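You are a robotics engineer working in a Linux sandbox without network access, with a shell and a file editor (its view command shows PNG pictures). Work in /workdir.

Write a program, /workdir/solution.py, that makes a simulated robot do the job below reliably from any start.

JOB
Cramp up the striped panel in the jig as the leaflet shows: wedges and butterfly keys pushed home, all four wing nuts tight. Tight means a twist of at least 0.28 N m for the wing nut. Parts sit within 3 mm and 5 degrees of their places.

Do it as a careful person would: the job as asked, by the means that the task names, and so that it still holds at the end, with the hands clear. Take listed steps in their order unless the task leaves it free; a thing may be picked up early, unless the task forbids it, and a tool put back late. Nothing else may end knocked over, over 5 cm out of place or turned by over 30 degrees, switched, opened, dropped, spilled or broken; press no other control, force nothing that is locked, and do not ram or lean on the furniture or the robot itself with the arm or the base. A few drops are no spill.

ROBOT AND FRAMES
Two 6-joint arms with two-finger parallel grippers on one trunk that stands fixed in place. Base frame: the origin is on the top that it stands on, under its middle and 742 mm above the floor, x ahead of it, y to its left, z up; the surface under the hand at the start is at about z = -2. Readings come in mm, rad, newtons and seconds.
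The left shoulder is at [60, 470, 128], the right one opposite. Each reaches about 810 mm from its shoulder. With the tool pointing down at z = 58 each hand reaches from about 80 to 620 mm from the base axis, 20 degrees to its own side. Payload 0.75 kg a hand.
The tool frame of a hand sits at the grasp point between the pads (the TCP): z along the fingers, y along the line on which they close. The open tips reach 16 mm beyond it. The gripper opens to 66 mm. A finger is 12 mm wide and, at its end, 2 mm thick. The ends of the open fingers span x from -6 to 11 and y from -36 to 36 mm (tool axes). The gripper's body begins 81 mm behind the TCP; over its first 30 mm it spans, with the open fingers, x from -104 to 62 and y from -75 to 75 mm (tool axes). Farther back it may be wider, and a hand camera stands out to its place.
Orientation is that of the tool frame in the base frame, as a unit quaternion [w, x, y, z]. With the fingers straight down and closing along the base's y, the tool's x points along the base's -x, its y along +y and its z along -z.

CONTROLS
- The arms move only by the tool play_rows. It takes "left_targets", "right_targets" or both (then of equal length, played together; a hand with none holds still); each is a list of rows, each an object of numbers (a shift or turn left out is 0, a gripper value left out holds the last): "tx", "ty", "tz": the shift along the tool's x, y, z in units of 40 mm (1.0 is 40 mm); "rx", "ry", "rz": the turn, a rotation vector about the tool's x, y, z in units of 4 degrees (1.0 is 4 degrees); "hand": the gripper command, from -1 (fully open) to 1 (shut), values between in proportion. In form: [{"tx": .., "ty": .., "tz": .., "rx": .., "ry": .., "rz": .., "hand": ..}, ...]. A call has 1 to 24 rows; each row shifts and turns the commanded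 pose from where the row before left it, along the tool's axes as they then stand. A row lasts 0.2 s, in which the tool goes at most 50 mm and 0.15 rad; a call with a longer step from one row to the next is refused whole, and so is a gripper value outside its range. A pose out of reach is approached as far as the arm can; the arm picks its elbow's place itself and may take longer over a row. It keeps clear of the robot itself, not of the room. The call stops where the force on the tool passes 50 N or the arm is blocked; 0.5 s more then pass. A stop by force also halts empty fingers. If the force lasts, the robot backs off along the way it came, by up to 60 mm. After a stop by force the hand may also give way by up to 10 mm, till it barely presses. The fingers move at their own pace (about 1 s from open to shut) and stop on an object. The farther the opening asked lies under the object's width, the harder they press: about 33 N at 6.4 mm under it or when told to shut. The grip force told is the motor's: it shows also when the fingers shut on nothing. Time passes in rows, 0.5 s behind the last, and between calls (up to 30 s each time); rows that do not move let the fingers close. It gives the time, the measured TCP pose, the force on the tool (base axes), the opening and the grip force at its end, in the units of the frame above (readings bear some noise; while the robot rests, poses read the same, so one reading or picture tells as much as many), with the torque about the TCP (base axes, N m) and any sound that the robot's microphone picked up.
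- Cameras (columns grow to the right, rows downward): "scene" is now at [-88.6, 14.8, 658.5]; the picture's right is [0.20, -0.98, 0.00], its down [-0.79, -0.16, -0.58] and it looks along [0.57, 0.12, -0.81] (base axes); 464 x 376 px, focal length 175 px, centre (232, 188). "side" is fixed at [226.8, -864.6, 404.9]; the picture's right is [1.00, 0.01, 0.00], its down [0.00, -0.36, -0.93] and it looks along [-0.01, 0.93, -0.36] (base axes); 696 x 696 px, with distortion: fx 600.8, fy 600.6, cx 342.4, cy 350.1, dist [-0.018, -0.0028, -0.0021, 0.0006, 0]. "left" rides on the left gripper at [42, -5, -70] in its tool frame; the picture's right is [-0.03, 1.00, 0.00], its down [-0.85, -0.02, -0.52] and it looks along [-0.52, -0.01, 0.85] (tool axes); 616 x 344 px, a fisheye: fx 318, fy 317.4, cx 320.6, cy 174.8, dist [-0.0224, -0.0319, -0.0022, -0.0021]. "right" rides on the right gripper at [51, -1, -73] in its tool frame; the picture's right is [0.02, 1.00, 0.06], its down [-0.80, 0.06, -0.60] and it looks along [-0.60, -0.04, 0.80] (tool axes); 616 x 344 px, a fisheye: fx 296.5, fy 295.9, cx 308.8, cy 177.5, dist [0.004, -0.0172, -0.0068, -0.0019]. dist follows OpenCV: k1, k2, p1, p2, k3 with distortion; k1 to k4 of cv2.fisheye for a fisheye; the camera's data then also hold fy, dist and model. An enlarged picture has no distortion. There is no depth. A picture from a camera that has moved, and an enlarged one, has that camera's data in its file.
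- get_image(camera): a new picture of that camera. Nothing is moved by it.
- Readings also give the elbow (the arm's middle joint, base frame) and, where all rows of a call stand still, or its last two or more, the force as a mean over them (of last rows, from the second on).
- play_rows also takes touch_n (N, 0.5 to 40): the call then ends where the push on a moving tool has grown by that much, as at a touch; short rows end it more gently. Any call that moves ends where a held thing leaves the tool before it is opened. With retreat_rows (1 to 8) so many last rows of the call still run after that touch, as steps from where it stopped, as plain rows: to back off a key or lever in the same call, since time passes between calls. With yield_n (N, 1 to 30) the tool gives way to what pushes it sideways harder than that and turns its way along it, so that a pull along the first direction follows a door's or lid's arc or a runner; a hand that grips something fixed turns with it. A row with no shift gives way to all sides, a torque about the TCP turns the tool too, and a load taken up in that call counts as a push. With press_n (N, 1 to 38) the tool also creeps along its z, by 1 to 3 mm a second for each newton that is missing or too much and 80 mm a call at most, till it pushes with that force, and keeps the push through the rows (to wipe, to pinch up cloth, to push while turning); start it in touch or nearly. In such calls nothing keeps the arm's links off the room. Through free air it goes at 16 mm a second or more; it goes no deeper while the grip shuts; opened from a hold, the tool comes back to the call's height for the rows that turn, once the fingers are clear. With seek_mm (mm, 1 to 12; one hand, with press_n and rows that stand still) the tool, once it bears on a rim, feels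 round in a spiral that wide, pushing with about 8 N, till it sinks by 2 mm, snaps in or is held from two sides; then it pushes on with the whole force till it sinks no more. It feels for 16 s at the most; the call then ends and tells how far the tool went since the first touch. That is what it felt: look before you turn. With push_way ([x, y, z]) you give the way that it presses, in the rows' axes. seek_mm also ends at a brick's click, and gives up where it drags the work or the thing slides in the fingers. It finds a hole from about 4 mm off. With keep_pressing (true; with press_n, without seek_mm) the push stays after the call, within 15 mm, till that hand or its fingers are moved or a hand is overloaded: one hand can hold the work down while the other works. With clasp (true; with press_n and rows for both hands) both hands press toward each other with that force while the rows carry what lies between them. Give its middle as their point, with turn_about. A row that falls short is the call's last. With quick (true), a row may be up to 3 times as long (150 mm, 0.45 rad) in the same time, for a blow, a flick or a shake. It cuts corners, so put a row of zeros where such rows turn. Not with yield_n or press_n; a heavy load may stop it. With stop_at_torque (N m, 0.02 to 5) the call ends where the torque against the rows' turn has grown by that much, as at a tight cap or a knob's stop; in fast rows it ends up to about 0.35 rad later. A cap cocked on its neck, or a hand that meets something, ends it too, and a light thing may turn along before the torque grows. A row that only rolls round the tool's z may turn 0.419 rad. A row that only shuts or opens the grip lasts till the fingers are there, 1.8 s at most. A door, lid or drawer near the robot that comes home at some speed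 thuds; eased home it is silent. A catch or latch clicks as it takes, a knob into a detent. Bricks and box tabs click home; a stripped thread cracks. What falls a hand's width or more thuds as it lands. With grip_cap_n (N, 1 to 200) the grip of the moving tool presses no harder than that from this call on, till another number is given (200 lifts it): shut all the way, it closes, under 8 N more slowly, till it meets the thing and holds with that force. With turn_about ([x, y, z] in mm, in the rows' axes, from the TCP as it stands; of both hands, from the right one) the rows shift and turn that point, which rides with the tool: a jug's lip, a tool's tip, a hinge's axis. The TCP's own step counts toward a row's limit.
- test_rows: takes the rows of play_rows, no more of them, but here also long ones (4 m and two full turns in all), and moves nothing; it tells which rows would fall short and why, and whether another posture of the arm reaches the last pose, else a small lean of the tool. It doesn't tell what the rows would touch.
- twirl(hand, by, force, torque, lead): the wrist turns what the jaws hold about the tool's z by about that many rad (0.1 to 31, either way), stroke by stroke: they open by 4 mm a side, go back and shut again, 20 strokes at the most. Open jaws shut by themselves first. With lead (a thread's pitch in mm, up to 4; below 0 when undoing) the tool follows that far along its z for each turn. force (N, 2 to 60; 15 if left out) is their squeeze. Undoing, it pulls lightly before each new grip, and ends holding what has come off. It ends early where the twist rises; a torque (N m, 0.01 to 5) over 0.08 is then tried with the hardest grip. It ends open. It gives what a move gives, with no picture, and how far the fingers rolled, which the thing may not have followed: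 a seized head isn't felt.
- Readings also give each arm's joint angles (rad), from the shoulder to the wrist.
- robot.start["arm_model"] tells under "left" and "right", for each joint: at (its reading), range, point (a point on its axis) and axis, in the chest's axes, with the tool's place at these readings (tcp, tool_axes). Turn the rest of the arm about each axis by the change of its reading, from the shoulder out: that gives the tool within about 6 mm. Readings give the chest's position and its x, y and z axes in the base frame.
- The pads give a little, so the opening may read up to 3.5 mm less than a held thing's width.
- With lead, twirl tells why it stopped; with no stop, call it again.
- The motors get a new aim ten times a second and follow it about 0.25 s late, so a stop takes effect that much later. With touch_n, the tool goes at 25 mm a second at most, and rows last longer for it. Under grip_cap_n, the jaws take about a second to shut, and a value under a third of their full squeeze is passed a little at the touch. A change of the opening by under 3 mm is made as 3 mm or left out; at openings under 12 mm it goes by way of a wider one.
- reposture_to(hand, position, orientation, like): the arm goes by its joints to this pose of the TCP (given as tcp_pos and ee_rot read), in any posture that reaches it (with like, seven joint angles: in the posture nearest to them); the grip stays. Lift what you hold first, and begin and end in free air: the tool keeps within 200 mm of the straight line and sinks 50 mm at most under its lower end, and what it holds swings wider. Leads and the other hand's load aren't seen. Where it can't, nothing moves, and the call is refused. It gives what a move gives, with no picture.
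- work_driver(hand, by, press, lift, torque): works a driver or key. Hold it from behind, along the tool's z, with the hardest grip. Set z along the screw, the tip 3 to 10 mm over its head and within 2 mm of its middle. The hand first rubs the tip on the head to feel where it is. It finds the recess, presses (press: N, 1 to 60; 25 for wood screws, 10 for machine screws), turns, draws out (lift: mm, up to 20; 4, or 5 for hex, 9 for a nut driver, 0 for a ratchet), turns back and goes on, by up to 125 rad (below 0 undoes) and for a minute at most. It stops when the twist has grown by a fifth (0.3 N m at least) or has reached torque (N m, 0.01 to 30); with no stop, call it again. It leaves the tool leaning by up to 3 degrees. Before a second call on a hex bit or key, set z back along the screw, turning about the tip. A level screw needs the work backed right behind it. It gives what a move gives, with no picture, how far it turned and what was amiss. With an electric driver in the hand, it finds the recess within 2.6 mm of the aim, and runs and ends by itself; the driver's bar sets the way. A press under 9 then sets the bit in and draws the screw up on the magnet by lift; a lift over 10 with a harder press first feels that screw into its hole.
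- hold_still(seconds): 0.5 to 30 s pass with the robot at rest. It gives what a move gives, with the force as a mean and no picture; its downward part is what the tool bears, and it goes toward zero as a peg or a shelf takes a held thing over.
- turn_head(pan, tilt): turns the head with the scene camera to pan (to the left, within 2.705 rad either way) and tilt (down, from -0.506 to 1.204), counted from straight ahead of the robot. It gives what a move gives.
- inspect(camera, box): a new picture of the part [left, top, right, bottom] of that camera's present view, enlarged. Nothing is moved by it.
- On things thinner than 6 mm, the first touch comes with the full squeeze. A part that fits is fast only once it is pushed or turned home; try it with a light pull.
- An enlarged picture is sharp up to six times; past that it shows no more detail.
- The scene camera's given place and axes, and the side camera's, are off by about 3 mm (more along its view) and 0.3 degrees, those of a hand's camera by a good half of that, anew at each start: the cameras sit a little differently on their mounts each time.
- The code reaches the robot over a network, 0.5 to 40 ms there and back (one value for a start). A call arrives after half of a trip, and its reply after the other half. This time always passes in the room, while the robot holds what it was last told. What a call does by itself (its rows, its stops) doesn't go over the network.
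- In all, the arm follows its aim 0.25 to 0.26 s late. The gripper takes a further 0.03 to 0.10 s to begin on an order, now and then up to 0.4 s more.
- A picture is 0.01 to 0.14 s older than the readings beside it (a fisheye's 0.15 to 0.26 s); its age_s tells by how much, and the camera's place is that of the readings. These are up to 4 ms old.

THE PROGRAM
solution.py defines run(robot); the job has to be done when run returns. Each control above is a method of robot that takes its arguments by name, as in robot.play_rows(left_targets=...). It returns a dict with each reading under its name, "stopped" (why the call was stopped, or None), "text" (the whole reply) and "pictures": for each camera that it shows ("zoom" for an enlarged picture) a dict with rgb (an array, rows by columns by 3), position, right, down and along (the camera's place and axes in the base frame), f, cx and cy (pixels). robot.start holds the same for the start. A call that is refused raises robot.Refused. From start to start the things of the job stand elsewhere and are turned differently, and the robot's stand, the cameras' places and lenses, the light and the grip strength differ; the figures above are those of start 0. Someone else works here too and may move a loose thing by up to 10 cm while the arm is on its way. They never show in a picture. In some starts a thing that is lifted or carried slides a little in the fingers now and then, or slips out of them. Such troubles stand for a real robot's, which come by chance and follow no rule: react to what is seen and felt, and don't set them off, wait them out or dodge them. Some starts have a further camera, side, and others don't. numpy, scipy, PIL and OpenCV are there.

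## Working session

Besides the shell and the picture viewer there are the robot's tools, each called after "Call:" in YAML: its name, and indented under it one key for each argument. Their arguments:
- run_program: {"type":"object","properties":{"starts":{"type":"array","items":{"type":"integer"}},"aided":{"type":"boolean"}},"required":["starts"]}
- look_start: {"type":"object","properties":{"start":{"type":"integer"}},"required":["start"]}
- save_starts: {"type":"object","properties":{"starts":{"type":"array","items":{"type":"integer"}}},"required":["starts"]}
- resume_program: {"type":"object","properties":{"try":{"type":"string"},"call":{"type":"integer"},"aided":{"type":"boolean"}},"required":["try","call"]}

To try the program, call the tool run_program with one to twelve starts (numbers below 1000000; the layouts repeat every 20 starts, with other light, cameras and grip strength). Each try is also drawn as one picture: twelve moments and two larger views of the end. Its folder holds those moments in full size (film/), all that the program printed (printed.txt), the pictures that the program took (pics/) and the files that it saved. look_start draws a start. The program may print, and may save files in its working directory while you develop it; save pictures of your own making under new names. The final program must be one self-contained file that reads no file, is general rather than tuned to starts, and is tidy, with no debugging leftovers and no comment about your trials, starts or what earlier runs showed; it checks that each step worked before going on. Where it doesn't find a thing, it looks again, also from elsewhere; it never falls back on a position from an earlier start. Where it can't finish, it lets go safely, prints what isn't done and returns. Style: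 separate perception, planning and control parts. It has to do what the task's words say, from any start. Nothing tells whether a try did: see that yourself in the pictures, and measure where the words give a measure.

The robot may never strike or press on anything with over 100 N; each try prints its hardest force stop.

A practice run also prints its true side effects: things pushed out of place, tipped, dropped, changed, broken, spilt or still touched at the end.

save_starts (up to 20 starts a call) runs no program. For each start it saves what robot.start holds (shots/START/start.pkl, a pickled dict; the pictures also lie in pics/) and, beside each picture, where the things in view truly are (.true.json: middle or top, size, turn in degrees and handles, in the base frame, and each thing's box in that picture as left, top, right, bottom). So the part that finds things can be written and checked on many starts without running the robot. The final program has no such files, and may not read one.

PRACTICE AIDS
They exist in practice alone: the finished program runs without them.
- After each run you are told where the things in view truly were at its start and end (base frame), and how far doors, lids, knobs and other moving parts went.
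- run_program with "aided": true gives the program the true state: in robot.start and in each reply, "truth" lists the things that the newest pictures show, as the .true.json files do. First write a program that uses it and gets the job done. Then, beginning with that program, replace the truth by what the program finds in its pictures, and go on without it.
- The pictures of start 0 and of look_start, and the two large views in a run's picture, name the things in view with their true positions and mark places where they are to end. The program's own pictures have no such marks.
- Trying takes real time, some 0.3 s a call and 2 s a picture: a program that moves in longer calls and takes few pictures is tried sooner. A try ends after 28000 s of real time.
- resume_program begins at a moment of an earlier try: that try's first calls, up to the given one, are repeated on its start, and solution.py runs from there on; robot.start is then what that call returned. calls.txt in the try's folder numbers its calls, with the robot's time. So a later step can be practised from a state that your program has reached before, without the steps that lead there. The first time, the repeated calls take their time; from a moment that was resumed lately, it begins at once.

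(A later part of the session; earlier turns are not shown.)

```bash
cd /workdir && wc -l src/*.py && cat src/a_geometry.py src/b_kinematics.py && cat src/d_parts.py
```

```text
  209 src/a_geometry.py
   55 src/b_kinematics.py
  298 src/c_fit.py
  146 src/d_parts.py
  185 src/e_survey.py
  215 src/f_arm.py
   78 src/g_eyes.py
  245 src/h_plan.py
  216 src/i_hands.py
  181 src/j_job.py
 1828 total
import functools
import itertools
import time

import cv2
import numpy as np
from scipy import ndimage
from scipy.linalg import block_diag
from scipy.spatial import ConvexHull
from scipy.spatial.transform import Rotation
from scipy.stats import theilslopes

# ======================================================================================
# GEOMETRY: poses (4 x 4, mm) and solid models
# ======================================================================================

DEG = np.pi / 180
X, Y, Z = np.eye(3)


def unit(v):
    v = np.asarray(v, float)
    return v / np.maximum(np.linalg.norm(v, axis=-1, keepdims=True), 1e-12)


def rot(vector):
    return cv2.Rodrigues(np.asarray(vector, float))[0]


def rotvec(matrix):
    return Rotation.from_matrix(matrix[:3, :3]).as_rotvec()


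def pose(place=(0, 0, 0), turn=None):
    """A pose from a place and a rotation matrix or vector."""
    out = np.eye(4)
    out[:3, 3] = place
    if turn is not None:
        out[:3, :3] = turn if np.ndim(turn) == 2 else rot(turn)
    return out


def flat(x, y, z=0.0, yaw=0.0):
    return pose((x, y, z), Z * yaw)


def inv(p):
    return pose(-p[:3, :3].T @ p[:3, 3], p[:3, :3].T)


def apply(p, points):
    return np.asarray(points, float) @ p[:3, :3].T + p[:3, 3]


def shifted(p, by):
    return pose(p[:3, 3] + by, p[:3, :3])


def nudged(p, step):
    """The pose shifted and turned along its own axes."""
    return p @ pose(step[:3], step[3:6])


def difference(a, b):
    """The step with which nudged(a, step) is b."""
    d = inv(a) @ b
    return np.r_[d[:3, 3], rotvec(d)]


def spread(at, axes, sizes):
    """The covariance of steps of one pose, from six spreads along and about the axes of another."""
    d = inv(at) @ axes
    carry = block_diag(d[:3, :3], d[:3, :3])
    carry[:3, 3:] = np.cross(d[:3, 3], d[:3, :3].T).T
    return carry @ np.diag(np.square(sizes)) @ carry.T


def swung(p, point, turn):
    """The pose turned about a point, both in its parent's axes."""
    return pose(point, turn) @ shifted(p, -np.asarray(point, float))


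def yaw_of(p):
    return np.arctan2(p[1, 0], p[0, 0])


def angle(a, b):
    return np.arccos(np.clip(unit(a) @ unit(b), -1, 1))


def wrap(a, period=2 * np.pi):
    return (a + period / 2) % period - period / 2


def box(x0, x1, y0, y1, z0, z1):
    return np.array(list(itertools.product((x0, x1), (y0, y1), (z0, z1))), float)


def prism(outline, z0, z1):
    return np.array([(x, y, z) for z in (z0, z1) for x, y in outline], float)


def rectangle(x0, x1, y0, y1, z, inset=0.0):
    (x0, x1), (y0, y1) = sorted((x0, x1)), sorted((y0, y1))
    return box(x0 + inset, x1 - inset, y0 + inset, y1 - inset, z, z)[::2]


def bevelled(x0, x1, y0, y1, levels):
    """A block given by (height, inset) pairs."""
    return np.vstack([rectangle(x0, x1, y0, y1, z, inset) for z, inset in levels])


def turned(x, y, levels, sides=24):
    """A round piece given by (height, radius) pairs."""
    a = np.arange(sides) * 2 * np.pi / sides
    grow = 2 / (1 + np.cos(np.pi / sides))
    return np.vstack([np.c_[x + r * grow * np.cos(a), y + r * grow * np.sin(a), np.full(sides, z)]
                      for z, r in levels])


class Convex:
    """The convex hull of some corners: its planes and its edges."""

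    def __init__(self, corners):
        self.corners = np.asarray(corners, float)
        hull = ConvexHull(self.corners)
        _, first = np.unique(hull.equations.round(5) + 0.0, axis=0, return_index=True)
        self.planes = hull.equations[first]
        self.middle = (self.corners.min(0) + self.corners.max(0)) / 2
        self.radius = np.linalg.norm(self.corners - self.middle, axis=1).max()
        normals = hull.equations[:, :3]
        self.edges = [(*sorted(set(hull.simplices[i]) & set(hull.simplices[j])), normals[i], normals[j])
                      for i, others in enumerate(hull.neighbors) for j in others
                      if i < j and normals[i] @ normals[j] < 0.9999]

    def outside(self, points):
        """How far the points lie outside the farthest plane; below zero inside."""
        return (points @ self.planes[:, :3].T + self.planes[:, 3]).max(-1)

    def crossing(self, origin, rays):
        """Where rays enter and leave, as shares of their lengths."""
        slope = rays @ self.planes[:, :3].T
        slope[slope == 0] = 1e-12
        at = -(self.planes[:, :3] @ origin + self.planes[:, 3]) / slope
        return np.where(slope < 0, at, 0).max(1), np.where(slope > 0, at, 1).min(1).clip(max=1)


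class Shape:
    """A solid made of convex pieces with convex cut-outs, and points along its edges."""

    def __init__(self, pieces, scale=1.0, spacing=1.0):
        self.pieces = [(Convex(np.asarray(piece[0]) * scale), [Convex(np.asarray(c) * scale) for c in piece[1:]])
                       for piece in pieces]
        self.hull = Convex(np.vstack([solid.corners for solid, _ in self.pieces]))
        points, ways, faces, lengths, lines = [], [], [], [], []
        for solid, cuts in self.pieces:
            for convex in [solid] + cuts:
                for a, b, face_a, face_b in convex.edges:
                    if convex is not solid and face_a @ face_b > 0.93:
                        continue
                    a, b = convex.corners[a], convex.corners[b]
                    count = max(1, int(round(np.linalg.norm(b - a) / spacing)))
                    points.append(a + np.outer((np.arange(count) + 0.5) / count, b - a))
                    ways += [unit(b - a)] * count
                    faces += [(face_a, face_b)] * count
                    lengths += [np.linalg.norm(b - a) / count] * count
                    lines += [len(points)] * count
        points, ways, faces = np.vstack(points), np.array(ways), np.array(faces)
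        smooth = (faces[:, 0] * faces[:, 1]).sum(1) > 0.93
        keep = self._real_edges(points, ways, faces, smooth)
        self.points, self.ways, self.faces, self.smooth = points[keep], ways[keep], faces[keep], smooth[keep]
        self.lengths, self.lines = np.array(lengths)[keep], np.array(lines)[keep]

    def _real_edges(self, points, ways, faces, smooth):
        """Leaves out what lies inside the solid, in the air or within a flat face."""
        across = np.cross(ways, faces[:, 0])
        filled = sum(self.holds(points + 0.05 * (np.cos(a) * faces[:, 0] + np.sin(a) * across)).astype(int)
                     for a in (np.arange(24) + 0.5) * np.pi / 12)
        return np.where(smooth, (filled > 0) & (filled <= 12), filled % 12 != 0)

    def holds(self, points):
        inside = np.zeros(len(points), bool)
        for solid, cuts in self.pieces:
            here = solid.outside(points) < 0
            for cut in cuts:
                here &= cut.outside(points) > 0
            inside |= here
        return inside

    def clearance(self, points):
        return np.min([solid.outside(points) for solid, _ in self.pieces], axis=0)

    def hides(self, origin, points, slack=0.5):
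        """Which points the solid hides from the origin."""
        rays = points - origin
        far = np.linalg.norm(rays, axis=1)
        hidden = np.zeros(len(points), bool)
        for solid, cuts in self.pieces:
            to = solid.middle - origin
            along = np.clip(rays @ to / far, 0, far)
            near = np.flatnonzero(~hidden & (np.linalg.norm(rays * (along / far)[:, None] - to, axis=1) < solid.radius))
            if len(near):
                enter, leave = solid.crossing(origin, rays[near])
                through = leave - enter
                for cut in cuts:
                    a, b = cut.crossing(origin, rays[near])
                    through -= (np.minimum(b, leave) - np.maximum(a, enter)).clip(0)
                hidden[near] = through * far[near] > slack
        return hidden
from a_geometry import *
class Kinematics:
    """One arm: waist, shoulder, elbow, forearm roll, wrist pitch and tool roll."""

    def __init__(self, model, chest):
        used = [0, 1, 3, 4, 5, 6]
        points, axes = np.array(model["point"])[used], np.array(model["axis"])[used]
        at = np.array(model["at"])[used]
        self.signs = np.array([axes[0, 2], 1, 1, axes[0, 2], 1, axes[0, 2]]).round()
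        self.low, self.high = np.sort(np.array(model["range"])[used] * self.signs[:, None]).T
        self.shoulder = points[1] + chest
        self.upper = np.linalg.norm(points[2] - points[1])
        self.crank = np.arctan2((points[2] - points[1]) @ np.cross(axes[1], Z), (points[2] - points[1])[2]) - at[1]
        self.fore = np.linalg.norm(points[4] - points[2])
        self.hand = np.linalg.norm(model["tcp"] - points[4])

    def chain(self, joints):
        """The tool's pose, and a point and the axis of each joint."""
        waist = rot(Z * joints[0])
        elbow = self.shoulder + self.upper * waist @ rot(Y * (joints[1] + self.crank))[:, 2]
        fore = waist @ rot(Y * (joints[1] + joints[2])) @ rot(Z * joints[3])
        wrist = elbow + self.fore * fore[:, 2]
        tool = fore @ rot(Y * joints[4]) @ rot(Z * joints[5])
        return (pose(wrist + self.hand * tool[:, 2], tool),
                np.array([self.shoulder, self.shoulder, elbow, wrist, wrist, wrist]),
                np.array([Z, waist[:, 1], waist[:, 1], fore[:, 2], fore[:, 1], tool[:, 2]]))

    def tool(self, joints):
        return self.chain(joints)[0]

    def wrist(self, joints):
        leans = np.array([joints[1] + self.crank, joints[1] + joints[2]])
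        out, up = np.sin(leans) @ (self.upper, self.fore), np.cos(leans) @ (self.upper, self.fore)
        return self.shoulder + (out * np.cos(joints[0]), out * np.sin(joints[0]), up)

    def heel(self, joints):
        """The corner at the top of the cranked upper arm."""
        lean = np.sin(joints[1])
        return self.shoulder + self.upper * np.cos(self.crank) * np.array(
            [lean * np.cos(joints[0]), lean * np.sin(joints[0]), np.cos(joints[1])])

    def jacobian(self, joints, point=None):
        tool, points, axes = self.chain(joints)
        return np.vstack([np.cross(axes, (tool[:3, 3] if point is None else point) - points).T, axes.T])

    def joints(self, tool):
        """The joint angles for a pose; beyond reach, those of the stretched arm."""
        wrist = tool[:3, 3] - self.hand * tool[:3, 2] - self.shoulder
        waist = np.arctan2(wrist[1], wrist[0])
        bend = np.arccos(np.clip((wrist @ wrist - self.upper ** 2 - self.fore ** 2) / (2 * self.upper * self.fore), -1, 1))
        lean = (np.arctan2(np.hypot(*wrist[:2]), wrist[2])
                - np.arctan2(self.fore * np.sin(bend), self.upper + self.fore * np.cos(bend)))
        rest = (rot(Z * waist) @ rot(Y * (lean + bend))).T @ tool[:3, :3]
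        return np.array([waist, lean - self.crank, bend + self.crank, np.arctan2(rest[1, 2], rest[0, 2]),
                         np.arccos(np.clip(rest[2, 2], -1, 1)), np.arctan2(rest[2, 1], -rest[2, 0])])
from c_fit import *
# ======================================================================================
# MODELS: the parts and their places in the jig (nominal mm; z = 0 is a thing's foot)
# ======================================================================================

RAIL_TOP, PANEL_TOP, BAR_TOP, WASHER_TOP, STUD_TOP = 34.0, 54.0, 78.0, 82.5, 90.0
FENCE, STAVE_WIDTH, POCKET_DEPTH, POCKETS = 78.1, 52.0, 10.0, (22.0, -65.0)
STUD_X, STUD_Y, SLOT_Y, WEDGE_LEAN = 106.0, 112.0, 48.0, 4 * DEG
WEDGE_HOME, THREAD_TOP, PITCH = 21.5, 88.2, 1.25
SNUG, TIGHT = 0.35, 0.62
TRAY_TOP, WALL_GAP = 10.0, 55.0
TRAY_SEATS = {"wedge": [(117, y, 12) for y in (-34, 34)], "washer": [(x, y, 19) for x in (0, 58) for y in (-34, 34)]}
STAVES = ["dark stave", "light stave"]
FINGERTIP = np.array([4.0, 0.0, 15.0])


def jig_pieces():
    pieces = [[box(-124.9, 124.9, -164.9, 164.9, 0, 12)],
              [bevelled(FENCE, 96.2, -90, 90, [(12, 0), (49, 0), (52, 3)])]]
    for s in (1, -1):
        pieces += [[box(-121.9, 121.9, s * 97.1, s * 126.9, 12, RAIL_TOP)],
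                   [bevelled(-70, 70, s * 140.45, s * 158, [(12, 0), (43, 0), (46, 3)])],
                   [np.vstack([rectangle(-122, x, s * 24, s * 72, z) for x, z in ((-84, 12), (-89.45, 54))])]]
        pieces += [[bevelled(-95, -82.15, s * a, s * b, [(12, 0), (52, 0), (54, 2)])]
                   for a, b in ((24, SLOT_Y - 15.65), (SLOT_Y + 15.65, 72))]
        for t in (1, -1):
            pieces += [[turned(t * STUD_X, s * STUD_Y, [(RAIL_TOP, 3.95), (88.4, 3.95), (STUD_TOP, 2.95)], 20)],
                       [turned(t * 105, s * 148, [(11, 4), (12.2, 4)], 20)]]
    return pieces


def stave_pieces(pockets):
    cuts = [prism([(x - 6.4, s * 26), (x + 6.4, s * 26), (x + 12.4, s * 6.6), (x - 12.4, s * 6.6)], 20 - POCKET_DEPTH, 20)
            for x, s in pockets]
    return [[bevelled(-140, 140, -26, 26, [(0, 0.4), (0.4, 0), (20, 0)])] + cuts]


def key_pieces():
    return [[[(side * (half - inset), end * max(y - inset, 0), z)
              for side in (1, -1) for half, y in ((6, 0), (12, 19)) for z, inset in ((0, 1), (1.3, 0), (24, 0))]]
            for end in (1, -1)]


def nut_pieces():
    wing = [(6, 1), (12, 3), (19, 11), (19.5, 18), (16, 22), (11, 20), (6, 11)]
    return ([[turned(0, 0, [(0, 8), (10, 8)]), turned(0, 0, [(0, 4.3), (10, 4.3)])]]
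            + [[[(s * x, y, z) for x, z in wing for y in (-2, 2)]] for s in (1, -1)])


def finger_pieces(side):
    """A finger in tool axes, with the inner edge of its tip at y = 0."""
    def slab(outline):
        return [(x, side * y, z) for x, z, outer in outline for y in (0.104 * (14.2 - z), outer)]

    waist = [(-20.6, -40, 25.8), (20.2, -40, 25.8)]
    knuckle = [(x, z, 25.8) for x, z in ((27.2, -47.6), (28.7, -52.4), (27.2, -57.2), (20, -81), (-20, -81), (-25.4, -53))]
    return [[slab([(-0.5, 14.2, 1.45), (9.5, 14.2, 1.45)] + waist)], [slab(waist + knuckle)]]


def hand_pieces():
    """The gripper's body, its bracket and the hand camera, in tool axes."""
    return [[box(-38, 38, -75, 75, -125, -81)], [box(36, 66, -20, 20, -100, -60)],
            [np.vstack([rectangle(-104, 0, -32, 32, -81), rectangle(-140, 40, -32, 32, -170)])]]


def trunk_pieces(shoulders):
    """What stands still of the robot: the camera's post and the feet of the arms."""
    pieces = [[turned(0, 0, [(-10, 55), (40, 55)], 12)], [np.vstack([turned(x, 0, [(z, 35)], 12) for x, z in ((0, 0), (-200, 500))])]]
    for x, y, z in shoulders:
        pieces += [[turned(x, y, [(-10, radius), (top, radius)], 12)] for radius, top in ((105, 11), (65, 82), (35, z + 25))]
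    return pieces


def leaflet_pieces(width):
    return [[[(x, y, z) for x, z in ((-8, 0), (180, 330), (300, 0)) for y in (-width / 2 - 10, width / 2 + 10)]]]


PIECES = {
    "jig": jig_pieces(),
    "tray": [[box(-140, 140, -62, 62, 0, TRAY_TOP)], [box(98, 136, -60, 60, TRAY_TOP, 36)]],
    "dark stave": stave_pieces([(x, 1) for x in POCKETS]),
    "light stave": stave_pieces([(-s * x, s) for x in POCKETS for s in (1, -1)]),
    "key": key_pieces(),
    "wedge": [[np.vstack([rectangle(-15, 15, -3.5, 3.5, 0), rectangle(-15, 15, -8.4, 8.4, 70)])]],
    "bar": [[box(-124, 124, -14, 14, 0, 24)] + [turned(x, 0, [(0, 4.8), (24, 4.8)]) for x in (-STUD_X, STUD_X)]],
    "washer": [[turned(0, 0, [(0, 12), (4.5, 12)], 36), turned(0, 0, [(0, 4.5), (4.5, 4.5)])]],
    "nut": nut_pieces(),
}


@functools.cache
def shape_of(kind, scale):
    return Shape(PIECES[kind], scale, spacing=0.5 if kind in ("key", "washer", "nut") else 1.0)


class Thing(Frame):
    """A part of the job, the jig or the tray."""

    def __init__(self, kind, scale, at=None):
        super().__init__(at, None, shape_of(kind, scale))
        self.kind, self.scale = kind, scale
        self.size = np.ptp(self.shape.hull.corners, axis=0)

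    @property
    def corners(self):
        return apply(self.pose, self.shape.hull.corners)

    @property
    def middle(self):
        return apply(self.pose, self.shape.hull.middle)


class Seat:
    """A place in the jig, and the part that has been put there."""

    def __init__(self, jig, kind, place, yaw=0.0, lean=0.0):
        self.jig, self.kind, self.thing = jig, kind, None
        self.pose = jig.pose @ pose(np.multiply(place, jig.scale), -lean * Y) @ flat(0, 0, 0, yaw)

    @property
    def offset(self):
        """How far the part is off, along the jig's axes."""
        return (self.thing.place - self.pose[:3, 3]) @ self.jig.pose[:3, :3]

    @property
    def lean(self):
        return angle(self.thing.pose[:3, 2], self.pose[:3, 2])


def far_side(jig):
    """Along the jig's y, the side that lies farthest from the nearer arm: the staves are pushed there."""
    return -np.copysign(1, jig.place[1] * jig.pose[1, 1])


def seats_of(jig):
    """The seats of the staves, wedges, keys, bars, washers and nuts, in the leaflet's order."""
    quarter, flush = np.pi / 2, 0.4 * far_side(jig)
    studs = [(x, y) for y in (STUD_Y, -STUD_Y) for x in (STUD_X, -STUD_X)]
    return ([Seat(jig, STAVES[row % 2], (FENCE - (row + 0.5) * STAVE_WIDTH, flush, RAIL_TOP), -quarter if row else quarter)
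             for row in range(3)],
            [Seat(jig, "wedge", (-81.4, y, WEDGE_HOME), quarter, WEDGE_LEAN) for y in (SLOT_Y, -SLOT_Y)],
            [Seat(jig, "key", (FENCE + (side - 3) * STAVE_WIDTH / 2, flush + side * y, PANEL_TOP - POCKET_DEPTH), quarter)
             for side in (1, -1) for y in POCKETS],
            [Seat(jig, "bar", (0, y, PANEL_TOP)) for y in (STUD_Y, -STUD_Y)],
            [Seat(jig, "washer", (x, y, BAR_TOP)) for x, y in studs],
            [Seat(jig, "nut", (x, y, WASHER_TOP)) for x, y in studs])
```

```bash
cd /workdir && cat src/f_arm.py src/g_eyes.py
```

```text
from e_survey import *
from b_kinematics import *
class Calibration:
    """Learns from pictures where the tool truly is for a reading of the joints.

    A Kalman filter on smooth features of the posture. The first six stand for the joints'
    play and are forgotten as the arm moves.
    """

    WAVES = 40

    def __init__(self, kinematics):
        random = np.random.default_rng(0)
        self.kinematics = kinematics
        self.waves, self.phases = random.standard_normal((self.WAVES, 3)) / 220, random.uniform(0, 2 * np.pi, self.WAVES)
        count = self._features(np.ones(6)).shape[1]
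        self.mean, self.covariance = np.zeros(count), np.eye(count)

    def _features(self, joints):
        tool, jacobian = self.kinematics.tool(joints), self.kinematics.jacobian(joints)
        waves = np.sqrt(2 / self.WAVES) * np.cos(self.waves @ tool[:3, 3] + self.phases)
        in_base = np.hstack([np.diag(np.repeat([1.0, 0.005], 3)), np.diag(np.repeat([6.0, 0.008], 3)),
                             block_diag(0.008 * jacobian[:3], 0.03 * jacobian[3:]),
                             np.kron(np.diag(np.repeat([3.0, 0.006], 3)), waves)])
        return np.hstack([block_diag(tool[:3, :3].T, tool[:3, :3].T) @ in_base, np.diag(np.repeat([0.5, 0.003], 3))])

    def tool(self, joints):
        return nudged(self.kinematics.tool(joints), self._features(joints) @ self.mean)

    def joints(self, tool):
        joints = self.kinematics.joints(tool)
        for _ in range(2):
            joints = self.kinematics.joints(tool @ inv(nudged(np.eye(4), self._features(joints) @ self.mean)))
        return joints

    def doubt(self, joints):
        features = self._features(joints)
        return features @ self.covariance @ features.T

    def learn(self, joints, tool, covariance):
        features, before = self._features(joints), self.doubt(joints)
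        gain = self.covariance @ features.T @ np.linalg.inv(before)
        self.mean += gain @ (difference(self.kinematics.tool(joints), tool) - features @ self.mean)
        self.covariance -= gain @ (before - covariance) @ gain.T
        self.covariance = (self.covariance + self.covariance.T) / 2

    def forget(self, way):
        kept = np.exp(-way / 100)
        self.mean[:6] *= kept
        self.covariance[:6] *= kept
        self.covariance[:, :6] *= kept
        self.covariance[:6, :6] += (1 - kept ** 2) * np.eye(6)


# ======================================================================================
# CONTROL: one arm
# ======================================================================================


def camera_pose(picture):
    return pose(picture["position"], Rotation.from_matrix(np.c_[picture["right"], picture["down"], picture["along"]]).as_matrix())


class Arm:
    """Moves one arm. Its joints are springs with dry friction, so its aim has to lead it."""

    STIFFNESS = np.array([43.0, 265.0, 227.0, 78.0, 37.0, 25.0]) * 1000
    FRICTION = np.array([4.5, 3.1, 3.0, 1.5, 1.0, 5.3]) / 1000
    WEIGHTS = np.array([19.7, 11.3, 3.7]) * (np.arange(3) >= np.array([0, 0, 1, 2, 2, 2])[:, None])

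    def __init__(self, robot, side):
        self.robot, self.side = robot, side
        self.kinematics = Kinematics(robot.start["arm_model"][side], np.round(robot.start["chest position"]))
        self.calibration = Calibration(self.kinematics)
        self.tool = Frame(shape=Shape(hand_pieces(), spacing=12))
        self.mount = Frame(parent=self.tool)
        self.fingers = [Frame(parent=self.tool, shape=Shape(finger_pieces(s), spacing=0.7)) for s in (1, -1)]
        self.covers = [Frame(pose((x, -0.5 * s, 0.5)), finger, finger.shape)
                       for s, finger in zip((1, -1), self.fingers) for x in (-0.6, 0.8)]
        self.held, self.held_gap = None, 0.0
        self._read(robot.start)
        self.aim = self.joints.copy()

    def _read(self, reply):
        def reading(name):
            return np.array(reply[f"{self.side}_{name}"], float)

        joints = np.delete(reading("joint angles"), 2) * self.kinematics.signs
        told = pose(reading("tcp_pos"), Rotation.from_quat(np.roll(reading("ee_rot"), -1)).as_matrix())
        weights = 1 / np.repeat([0.1, 0.001], 3)
        slopes = block_diag(told[:3, :3].T, told[:3, :3].T) @ self.kinematics.jacobian(joints) * weights[:, None]
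        error = difference(self.kinematics.tool(joints), told) * weights
        self.joints = joints + np.linalg.solve(slopes.T @ slopes + np.eye(6) / 0.001 ** 2, slopes.T @ error)
        self.force, self.moment, self.gap = reading("ft_force"), reading("moment"), float(reading("finger_gap"))
        self.tool.local = self.calibration.tool(self.joints)
        for side, finger in zip((1, -1), self.fingers):
            finger.local = pose(Y * side * self.gap / 2)

    @property
    def tip(self):
        return apply(self.tool.pose, FINGERTIP)

    @property
    def twist(self):
        """With how much (N m) the wrist turns clockwise, its own friction included."""
        return -self.moment @ self.kinematics.tool(self.joints)[:3, 2]

    @property
    def holding(self):
        return self.held is not None and self.gap > self.held_gap / 3

    def take(self, thing):
        thing.attach(self.tool)
        self.held, self.held_gap = thing, self.gap

    def picture(self, row=120):
        """A wide view from the hand camera about that row of its picture."""
        time.sleep(0.4)
        picture = self.robot.inspect(camera=self.side, box=[88, row - 80, 528, row + 80])["pictures"]["zoom"]
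        camera = Frame(inv(self.kinematics.tool(self.joints)) @ camera_pose(picture), self.mount)
        return View(picture, camera, self.covers)

    def _load(self, joints):
        """How far the arm's own weight would bend each joint's spring."""
        tool, points, axes = self.kinematics.chain(joints)
        links = np.diff([*points[1:4], tool[:3, 3]], axis=0)
        return (self.WEIGHTS * (axes @ np.cross(Z, links).T)).sum(1) / self.STIFFNESS

    def _friction(self, joints):
        return self.FRICTION + 0.3 * np.abs(self._load(joints))

    def play(self, aims, gaps=None, **options):
        """Leads the aim through these joint angles, a row each."""
        poses = [self.kinematics.tool(joints - 0.65 * self._load(joints)) for joints in [self.aim, *aims]]
        steps = np.array([difference(a, b) for a, b in itertools.pairwise(poses)])
        rows = [dict(zip(("tx", "ty", "tz", "rx", "ry", "rz"), step.tolist()))
                for step in (steps / np.repeat([40, 4 * DEG], 3)).round(6)]
        if gaps is not None:
            for row, gap in zip(rows, np.broadcast_to(gaps, len(rows))):
                row["hand"] = float(np.clip(1 - gap / 33, -1, 1))
        self.aim = aims[-1]
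        self.calibration.forget(1 + np.linalg.norm(steps * np.repeat([1, 100], 3), axis=1).sum())
        for first in range(0, len(rows), 24):
            try:
                reply = self.robot.play_rows(**{f"{self.side}_targets": rows[first:first + 24]}, **options)
            except self.robot.Refused as refusal:
                reply = dict(self.robot.hold_still(seconds=0.5), stopped=str(refusal))
            self._read(reply)
            if reply["stopped"]:
                self.aim = self.joints.copy()
                raise Trouble(f"the {self.side} arm was stopped: {reply['stopped']}")

    def line(self, start, end, speed=1.0):
        """Rows from one posture to another that set off and arrive gently."""
        ways = [np.abs(self.kinematics.jacobian(start + (end - start) * share) @ (end - start)) for share in (0, 0.5, 1)]
        rows = max(max(np.linalg.norm(way[:3]) / 45, np.linalg.norm(way[3:]) / 0.135) for way in ways) / speed
        paces = np.ones(1) if rows < 0.3 else np.r_[0.4, np.ones(int(np.ceil(rows))), 0.4, 0.15]
        return [start + (end - start) * share for share in np.cumsum(paces) / paces.sum()]

    def move(self, postures, gap=None, speed=1.0):
        """Goes through these postures in free air."""
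        aims, here, lead = [], self.joints, self.aim - self.joints
        for posture in postures:
            friction = self._friction(posture)
            lead = np.where(np.abs(posture - here) > 0.0004, np.sign(posture - here) * friction,
                            lead.clip(-0.3 * friction, 0.3 * friction))
            if not aims and np.abs(self.aim - here - lead).max() > 0.04:
                aims = self.line(self.aim, here + lead)
            aims += [aim + lead for aim in self.line(here, posture, speed * (0.7 if self.held else 1.0))]
            here = posture
        first = self.joints
        if len(aims) == 1:  # Very short steps are not followed, so the aim takes a detour within the waist's friction.
            aims.insert(0, aims[0] - np.copysign(0.005, lead[0]) * np.eye(6)[0])
        self.play(aims, gap)
        stuck = (np.abs(self.joints - first) < 0.0007) & (np.abs(here - first) > 0.002)
        self.aim = self.joints + np.where(stuck, 0.75 * lead, lead)

    def settle(self, tool, slack, point=FINGERTIP, tries=7):
        """Corrects the pose till the readings agree with it, with as few of the heavy joints as will do.

        slack: what may be left sideways and in height at that point of the tool, in tilt and in turn.
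        """
        weights = 1 / np.repeat(slack, (2, 1, 2, 1))
        for _ in range(tries):
            now = self.tool.pose
            off = np.r_[apply(tool, point) - apply(now, point), rotvec(tool @ inv(now))]
            if np.linalg.norm((off * weights)[:2]) < 1 and np.abs(off * weights).max() < 1:
                return True
            goal = self.calibration.joints(tool)
            slopes = self.kinematics.jacobian(self.joints, apply(self.kinematics.tool(self.joints), point)) * weights[:, None]
            for heavy in ([], [1], [0], [2], [0, 1], [1, 2]) if np.linalg.norm(off[:3]) < 8 else []:
                free = heavy + [3, 4, 5]
                step = np.zeros(6)
                step[free] = np.linalg.lstsq(slopes[:, free], off * weights, rcond=None)[0]
                if np.abs(slopes @ step - off * weights).max() < 0.8:
                    goal = self.joints + 0.85 * step
                    break
            self.move([goal], speed=0.4)
            if np.linalg.norm(self.force) > 22:
                raise Trouble(f"something is in the {self.side} hand's way")
        return False

    def set_gap(self, gap):
        self.play([self.aim] * 2, gap)

    def bear(self, tool, force, gap=None, point=FINGERTIP, pace=4.0):
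        """Aims so that this point of the tool pushes with this force if the tool is held at this pose."""
        joints = self.calibration.joints(tool)
        slopes = self.kinematics.jacobian(joints, apply(self.kinematics.tool(joints), point))
        rest = joints + slopes[:3].T @ force / self.STIFFNESS
        friction = self._friction(joints)
        lead = friction * np.tanh((rest - self.joints) / 0.002)
        start = self.aim - (self.aim - self.joints).clip(-friction, friction)
        rows = 2 + int(np.linalg.norm(slopes @ (rest - start) * np.repeat([1, 100], 3)) / pace)
        self.play(list(np.linspace(start, rest, rows + 1)[1:] + lead), gap)
from f_arm import *
class Eyes:
    """Takes pictures and keeps the scene and the arms' calibrations true to them."""

    def __init__(self, robot, arms):
        self.robot = robot
        robot.turn_head(pan=0.0, tilt=1.0)
        view = self.panorama()
        self.scene = Scene(view, [arm.kinematics.shoulder for arm in arms])
        self.scene.find_all(view)

    def panorama(self):
        """The scene camera's view of the table, put together from enlarged tiles."""
        whole = self.robot.get_image(camera="scene")["pictures"]["scene"]["rgb"]
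        high, wide = whole.shape[0] // 4, whole.shape[1] // 4
        rows, first = [], None
        for top in range(high // 2, 3 * high, high):
            rows.append([])
            for left in range(0, 4 * wide, wide):
                tile = self.robot.inspect(camera="scene", box=[left, top, left + wide, top + high])["pictures"]["zoom"]
                gain = whole[top:top + high, left:left + wide].mean((0, 1)) / tile["rgb"].mean((0, 1))
                rows[-1].append((tile["rgb"] * gain).clip(0, 255).astype(np.uint8))
                first = first or tile
        return View(dict(first, rgb=np.vstack([np.hstack(row) for row in rows])), Frame(camera_pose(first)))

    @staticmethod
    def find_fingers(arm):
        """Finds how the hand camera sits from where it sees the fingers."""
        doubt = np.diag(np.square([2, 1.5, 2, 0.003, 0.003, 0.003]))
        for gap in (66, 24):
            arm.set_gap(gap)
            view = arm.picture(170)
            view.covers = []
            fit = Fit([view], arm.fingers, {arm.mount: doubt}, spacing=3,
                      only=lambda points: apply(inv(arm.tool.pose), points)[:, 2] > -39).solve(6)
            if fit.support()[0] > 0.35:
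                doubt = fit.covariance
            else:
                fit.undo()

    def look(self, arm, unsure=None, row=120):
        """Looks with the hand camera and gives the things that it bears out.

        unsure maps things whose poses are in doubt to their spreads.
        """
        view, unsure = arm.picture(row), unsure or {}
        near = [thing for thing in self.scene.things if thing is not arm.held
                and np.linalg.norm(thing.middle - arm.tip) < 170 + thing.shape.hull.radius]
        others = near + [arm.held] * bool(arm.held)
        doubts = {arm.tool: arm.calibration.doubt(arm.joints)}
        doubts.update({thing: [0.7, 0.7, 0.1, 0, 0, 1 / thing.size.max()] for thing in near if thing.kind != "jig"})
        doubts.update(unsure)
        joint = Fit([view], near, doubts, others)
        Fit([view], near, {arm.tool: doubts[arm.tool]}, others, spacing=7).solve(5, 1600)
        seen = self._see_held(view, arm, near)
        for thing, doubt in unsure.items():
            Fit([view], [thing], {thing: doubt}, others).solve()
        joint.trace()
        joint.refine((2.5, 1.5, 1, 0.8, 0.7))
        supports = {thing: joint.support(thing) for thing in near}
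        standing = {thing for thing, (share, count) in supports.items() if share * count > 0.38 * count + 3}
        if sum(np.prod(supports[thing]) for thing in standing) < 20:
            joint.undo()
            return seen
        joint.state = [now if frame in standing or frame is arm.tool else before
                       for frame, now, before in zip(joint.frames, joint.state, joint.start)]
        arm.calibration.learn(arm.joints, arm.tool.pose, joint.covariance[:6, :6])
        return seen | standing

    @staticmethod
    def _see_held(view, arm, others):
        for width in (1, 3) if arm.holding else ():
            doubt = spread(arm.held.local, pose(FINGERTIP), np.array([2, 0.7, 2, 0.02, 0.05, 0.03]) * width)
            fit = Fit([view], [arm.held], {arm.held: doubt}, others, spacing=3).solve(4 * width)
            if fit.support()[0] > 0.4:
                return {arm.held}
            fit.undo()
        return set()
```

```bash
cd /workdir && cat src/h_plan.py
```

```text
from g_eyes import *
# ======================================================================================
# PLANNING: grips, hand-overs and ways through the air
# ======================================================================================

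DOWN = np.diag([-1.0, 1.0, -1.0, 1.0])
ROLL_RANGE, FORK_PLAY = 2.75, 25 * DEG


def pointing(at, tilt=0.0):
    """The tool with its fingertips at a pose's origin, pointing down its z and closing along its y."""
    return at @ pose(5 * abs(np.sin(tilt)) * Z, Y * tilt) @ DOWN @ pose(-FINGERTIP)


def parking(arm):
    x, y, _ = arm.kinematics.shoulder
    return flat(x + 260, y - 25, 290) @ DOWN


class Grip:
    """A way to hold a thing: the tool's pose in the thing's axes."""

    def __init__(self, at, tilt, width, cost=0.0):
        self.tool, self.width = pointing(at, tilt), width
        self.cost = cost + (tilt / (10 * DEG)) ** 2


def grips_of(thing):
    scale = thing.scale
    across, along = (0, np.pi), (np.pi / 2, -np.pi / 2)
    yaws, width, heights, offsets = {
        "key": (across, 38, [14], [0]),
        "wedge": (along, 30, [54], [0]),
        "bar": (across, 28, [10, 15], [0, 25, -25, 50, -50]),
        "washer": (np.arange(12) * np.pi / 6, 24, [-1.5, 0.3], [0]),
        "nut": (along, 39, [5], [0]),
    }.get(thing.kind, (across, STAVE_WIDTH, [11.5], [0, 42, -42]))
    return [Grip(flat(offset * scale, 0, height * scale, yaw), tilt * DEG, width * scale, (offset / 15) ** 2 + 3 * k)
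            for yaw in yaws for offset in offsets for k, height in enumerate(heights)
            for tilt in (0, 6, -6, 12, -12, 18, -18, 25, -25)]


def likenesses(thing, at):
    """The poses in which a thing does as well as in this one."""
    count = {"dark stave": 1, "washer": 12, "nut": 12}.get(thing.kind, 2)
    return [at @ flat(0, 0, 0, 2 * np.pi * k / count) for k in range(count)]


class Planner:
    """Keeps the hands and what they hold within reach and clear of the scene."""

    def __init__(self, scene, arms):
        self.scene, self.arms = scene, arms

    @staticmethod
    def hand_points(arm, gap):
        points = [finger.shape.points[::9] + Y * side * gap / 2 for side, finger in zip((1, -1), arm.fingers)]
        return np.vstack(points + [arm.tool.shape.points])

    def clearance(self, points, but=(), table=True):
        """For each point, about how far it is from the nearest thing (30 mm at the most)."""
        room = np.minimum(30.0, points[:, 2] - self.scene.TABLE if table else np.full(len(points), 30.0))
        for thing in self.scene.things + self.scene.fixtures:
            if thing not in but:
                corners = apply(thing.pose, thing.shape.hull.corners)
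                near = np.flatnonzero(((points > corners.min(0) - 30) & (points < corners.max(0) + 30)).all(1))
                if len(near):
                    room[near] = np.minimum(room[near], thing.shape.clearance(apply(inv(thing.pose), points[near])))
        return room

    def elbow_room(self, arm, joints):
        wall = self.scene.wall.pose
        return (wall[:3, 3] - arm.kinematics.heel(joints)) @ wall[:3, 1] - 42

    def strain(self, arm, joints):
        """How awkward a posture near the table is; infinite out of reach or against the robot itself."""
        kinematics = arm.kinematics
        bend = joints[2] - kinematics.crank
        wrist = kinematics.wrist(joints)
        room = min(np.hypot(*(wrist - kinematics.shoulder)[:2]) - 175, np.hypot(*wrist[:2]) - 130)
        if (bend < 0.42 or room < 0 or self.elbow_room(arm, joints) < 15
                or (joints < kinematics.low + 0.25).any() or (joints > kinematics.high - 0.25).any()):
            return np.inf
        return (max(0.0, 1.0 - bend) / 0.22) ** 2 + (max(0.0, 20 - room) / 12) ** 2

    def within_reach(self, arm, tool):
        """The posture for a pose in the air, moved out or leant about the fingertips as far as the arm needs."""
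        tip = apply(tool, FINGERTIP)
        hinge = unit(np.cross(tip - arm.kinematics.shoulder, Z))
        for _ in range(20):
            if self.elbow_room(arm, arm.calibration.joints(tool)) > 0:
                break
            tool = shifted(tool, 5 * np.cross(Z, hinge))
        for lean in np.arange(0, 50 * DEG, 2 * DEG):
            joints = arm.calibration.joints(swung(tool, tip, hinge * lean))
            if joints[2] - arm.kinematics.crank > 0.36:
                return joints
        raise Trouble(f"a place is out of the {arm.side} arm's reach")

    def strains(self, arm, tools):
        """The strains of many poses that lie close together."""
        joints = arm.kinematics.joints(tools[0])
        error = arm.kinematics.tool(joints) @ inv(arm.calibration.tool(joints))
        return np.array([self.strain(arm, arm.kinematics.joints(shifted(error @ tool, 12 * Z))) for tool in tools])

    def crowding(self, arm, tool, gap, but):
        """What it costs that the hand comes near other things; infinite if it touches."""
        points = self.hand_points(arm, gap)
        room = (self.clearance(apply(tool, points), but, table=False) - (FINGERTIP[2] - points[:, 2]) * 0.08).min()
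        return np.inf if room < -3 else (max(0.0, 6 - room) / 3) ** 2 + 15 * max(0.0, -room)

    def opening(self, arm, thing, at, grip):
        """(cost, gap) with which the fingers best come down round a thing at a pose."""
        if apply(at @ grip.tool, FINGERTIP)[2] < self.scene.TABLE - 0.7:
            return np.inf, 0.0
        return min((cost + self.crowding(arm, at @ grip.tool, gap, [thing]), gap)
                   for cost, gap in ((0, min(66.0, grip.width + 13)), (2, grip.width + 7)))

    def hops(self, thing, start, ends, arms):
        """The ways (cost, arm, grip, end) to carry a thing from one pose to one of some others."""
        grips, found = grips_of(thing), []
        for arm in arms:
            first = self.strains(arm, [start @ grip.tool for grip in grips])
            pairs = [(cost + grip.cost, grip, end) for cost, grip in zip(first, grips) if cost < np.inf for end in ends]
            tools = [end @ grip.tool for _, grip, end in pairs]
            for (cost, grip, end), tool, last in zip(pairs, tools, self.strains(arm, tools) if tools else []):
                if last < np.inf:
                    looking_away = 1 + tool[:3, 0] @ np.tanh((self.scene.jig.place - tool[:3, 3]) / 150 * (1, 1, 0))
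                    found.append((cost + last + 0.7 * looking_away, arm, grip, end))
        return sorted(found, key=lambda hop: hop[0])

    def best_hop(self, thing, start, ends, arms):
        best, crowded = (np.inf, None, None, None), {}
        for cost, arm, grip, end in self.hops(thing, start, ends, arms):
            if cost >= best[0]:
                break
            if (arm, grip) not in crowded:
                crowded[arm, grip] = self.opening(arm, thing, start, grip)[0]
            cost += crowded[arm, grip]
            if cost < best[0]:
                cost += self.crowding(arm, shifted(end @ grip.tool, 12 * Z), grip.width + 4, [thing])
            if cost < best[0]:
                best = (cost, arm, grip, end)
        return best

    def resting_places(self, thing):
        """Free places on the table between the arms, the roomiest first."""
        found = []
        yaws = [np.pi / 2] if thing.size.max() > 100 else [0] if thing.kind == "washer" else np.arange(4) * np.pi / 4
        for x, y, yaw in itertools.product(range(92, 200, 12), range(-60, 61, 20), yaws):
            at = flat(x, y, self.scene.TABLE, yaw + yaw_of(self.scene.jig.pose))
            room = self.clearance(apply(at, thing.shape.points[::8]), [thing], table=False).min()
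            if room > 8:
                found.append((room - abs(y) / 20 - abs(x - 150) / 10, at))
        return [at for _, at in sorted(found, key=lambda place: -place[0])[:4]]

    def next_hop(self, thing, goal):
        """(arm, grip, end, last): to the goal, or to a place where the other hand or grip takes over."""
        cost, *hop = self.best_hop(thing, thing.pose, likenesses(thing, goal), self.arms)
        last = True
        for place in self.resting_places(thing) if cost > 6 else []:
            to_there, *first = self.best_hop(thing, thing.pose, likenesses(thing, place), self.arms)
            if to_there + 5 < cost:
                total = 5 + to_there + self.best_hop(thing, place, likenesses(thing, goal), self.arms)[0]
                if total < cost:
                    cost, hop, last = total, first, False
        if cost == np.inf:
            raise Trouble(f"no hand can get at the {thing.kind}")
        return (*hop, last)

    def handiest(self, things, goal):
        """The thing that is easiest to pick up; of dark staves, which fit one way round, one that lies so."""
        return min(things, key=lambda thing: self.best_hop(thing, thing.pose, [thing.pose], self.arms)[0]
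                   + (thing.kind == "dark stave") * angle(thing.pose[:3, 0], goal[:3, 0]))

    def place_to_leave(self, arm):
        """A pose on the table for the held thing."""
        thing = arm.held
        ends = [end for place in self.resting_places(thing) for end in likenesses(thing, place)]
        strains = self.strains(arm, [end @ inv(thing.local) for end in ends]) if ends else [np.inf]
        if min(strains) == np.inf:
            raise Trouble(f"there is no place to put the {thing.kind}")
        return ends[np.argmin(strains)]

    def best_tool(self, at, gap, but=()):
        """The best (arm, pose) for an empty hand that has its fingertips at a pose and closes along its y."""
        best = (np.inf, None, None)
        tilts = np.tile([0, 10, -10, 20, -20], 2)
        tools = [pointing(at @ flat(0, 0, 0, np.pi * (k < 5)), tilt * DEG) for k, tilt in enumerate(tilts)]
        for arm in self.arms:
            costs = self.strains(arm, tools) + (tilts / 10) ** 2 + [
                np.linalg.norm(difference(arm.tool.pose, tool) / np.repeat([150, 3], 3)) for tool in tools]
            for k in np.argsort(costs):
                if costs[k] < best[0] and (cost := costs[k] + self.crowding(arm, tools[k], gap, but)) < best[0]:
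                    best = (cost, arm, tools[k])
        if best[1] is None:
            raise Trouble("no hand can get there")
        return best[1:]

    def fork(self, nut, arms=None):
        """The (arm, pose) with the fingers just behind a nut's wings and the wrist wound back."""
        choices, wings = [], apply(nut.pose, 14 * nut.scale * Z)
        for arm, lean in itertools.product(arms or self.arms, range(0, 22, 3)):
            hinge = unit(np.cross(wings - arm.kinematics.shoulder, Z))
            tools = [swung(pointing(flat(*wings - 8 * Z, yaw_of(nut.pose) + yaw + FORK_PLAY)), wings, hinge * lean * DEG)
                     for yaw in (-np.pi / 4, 3 * np.pi / 4)]
            joints, tool = min(((arm.calibration.joints(tool), tool) for tool in tools),
                               key=lambda choice: (choice[0][5] + ROLL_RANGE) % (2 * np.pi))
            choices.append((self.strain(arm, np.r_[joints[:5], 0]) + (lean / 8) ** 2 - 0.1 * joints[2], arm, tool))
        cost, arm, tool = min(choices, key=lambda choice: choice[0])
        if cost == np.inf:
            raise Trouble("no hand can turn a nut")
        return arm, tool

    def room_along(self, arm, postures, gap):
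        """The least clearance on a way, not counting what is near at its very ends."""
        points = self.hand_points(arm, gap)
        if arm.held:
            points = np.vstack([points, apply(arm.held.local, arm.held.shape.points[::9])])
        joints = [postures[0]] + [joints for a, b in itertools.pairwise(postures) for joints in arm.line(a, b, 0.4)]
        swept = np.array([apply(arm.calibration.tool(posture), points) for posture in joints])
        room = self.clearance(swept.reshape(-1, 3), [arm.held]).reshape(len(swept), -1).min(1)
        aside = np.minimum(*(np.linalg.norm((swept - swept[k])[..., :2], axis=-1).max(1) for k in (0, -1)))
        return min(np.where(aside < 12, 30.0, room + (25 - 0.4 * aside).clip(0)).min(),
                   25 + 2 * min(self.elbow_room(arm, posture) for posture in joints[1:]))

    def way(self, arm, tool, gap):
        """Postures that take the tool to a pose: up, over and down, no higher than is needed."""
        start, end, best = arm.tool.pose, self.within_reach(arm, tool), (-np.inf, None)
        shoulder = arm.kinematics.shoulder
        for turn_aside in (False, True):
            for height in (0, 90, 120, 150, 175, 200, 240):
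                up, down = ([self.within_reach(arm, shifted(at, Z * (height - at[2, 3])))] if height > at[2, 3] + 3 else []
                            for at in (start, tool))
                postures = up + down + [end]
                if turn_aside:
                    middle = arm.kinematics.joints(flat(shoulder[0] + 270, 0.75 * shoulder[1], max(height, 150)) @ DOWN)
                    postures = up + [np.r_[middle[:5], roll] for roll in (arm.joints[5], end[5])] + down + [end]
                room = self.room_along(arm, [arm.joints] + postures, gap)
                if room > 22:
                    return postures
                best = max(best, (room, postures), key=lambda way: way[0])
        if best[0] < 6:
            raise Trouble(f"the {arm.side} arm has no clear way")
        return best[1]
```

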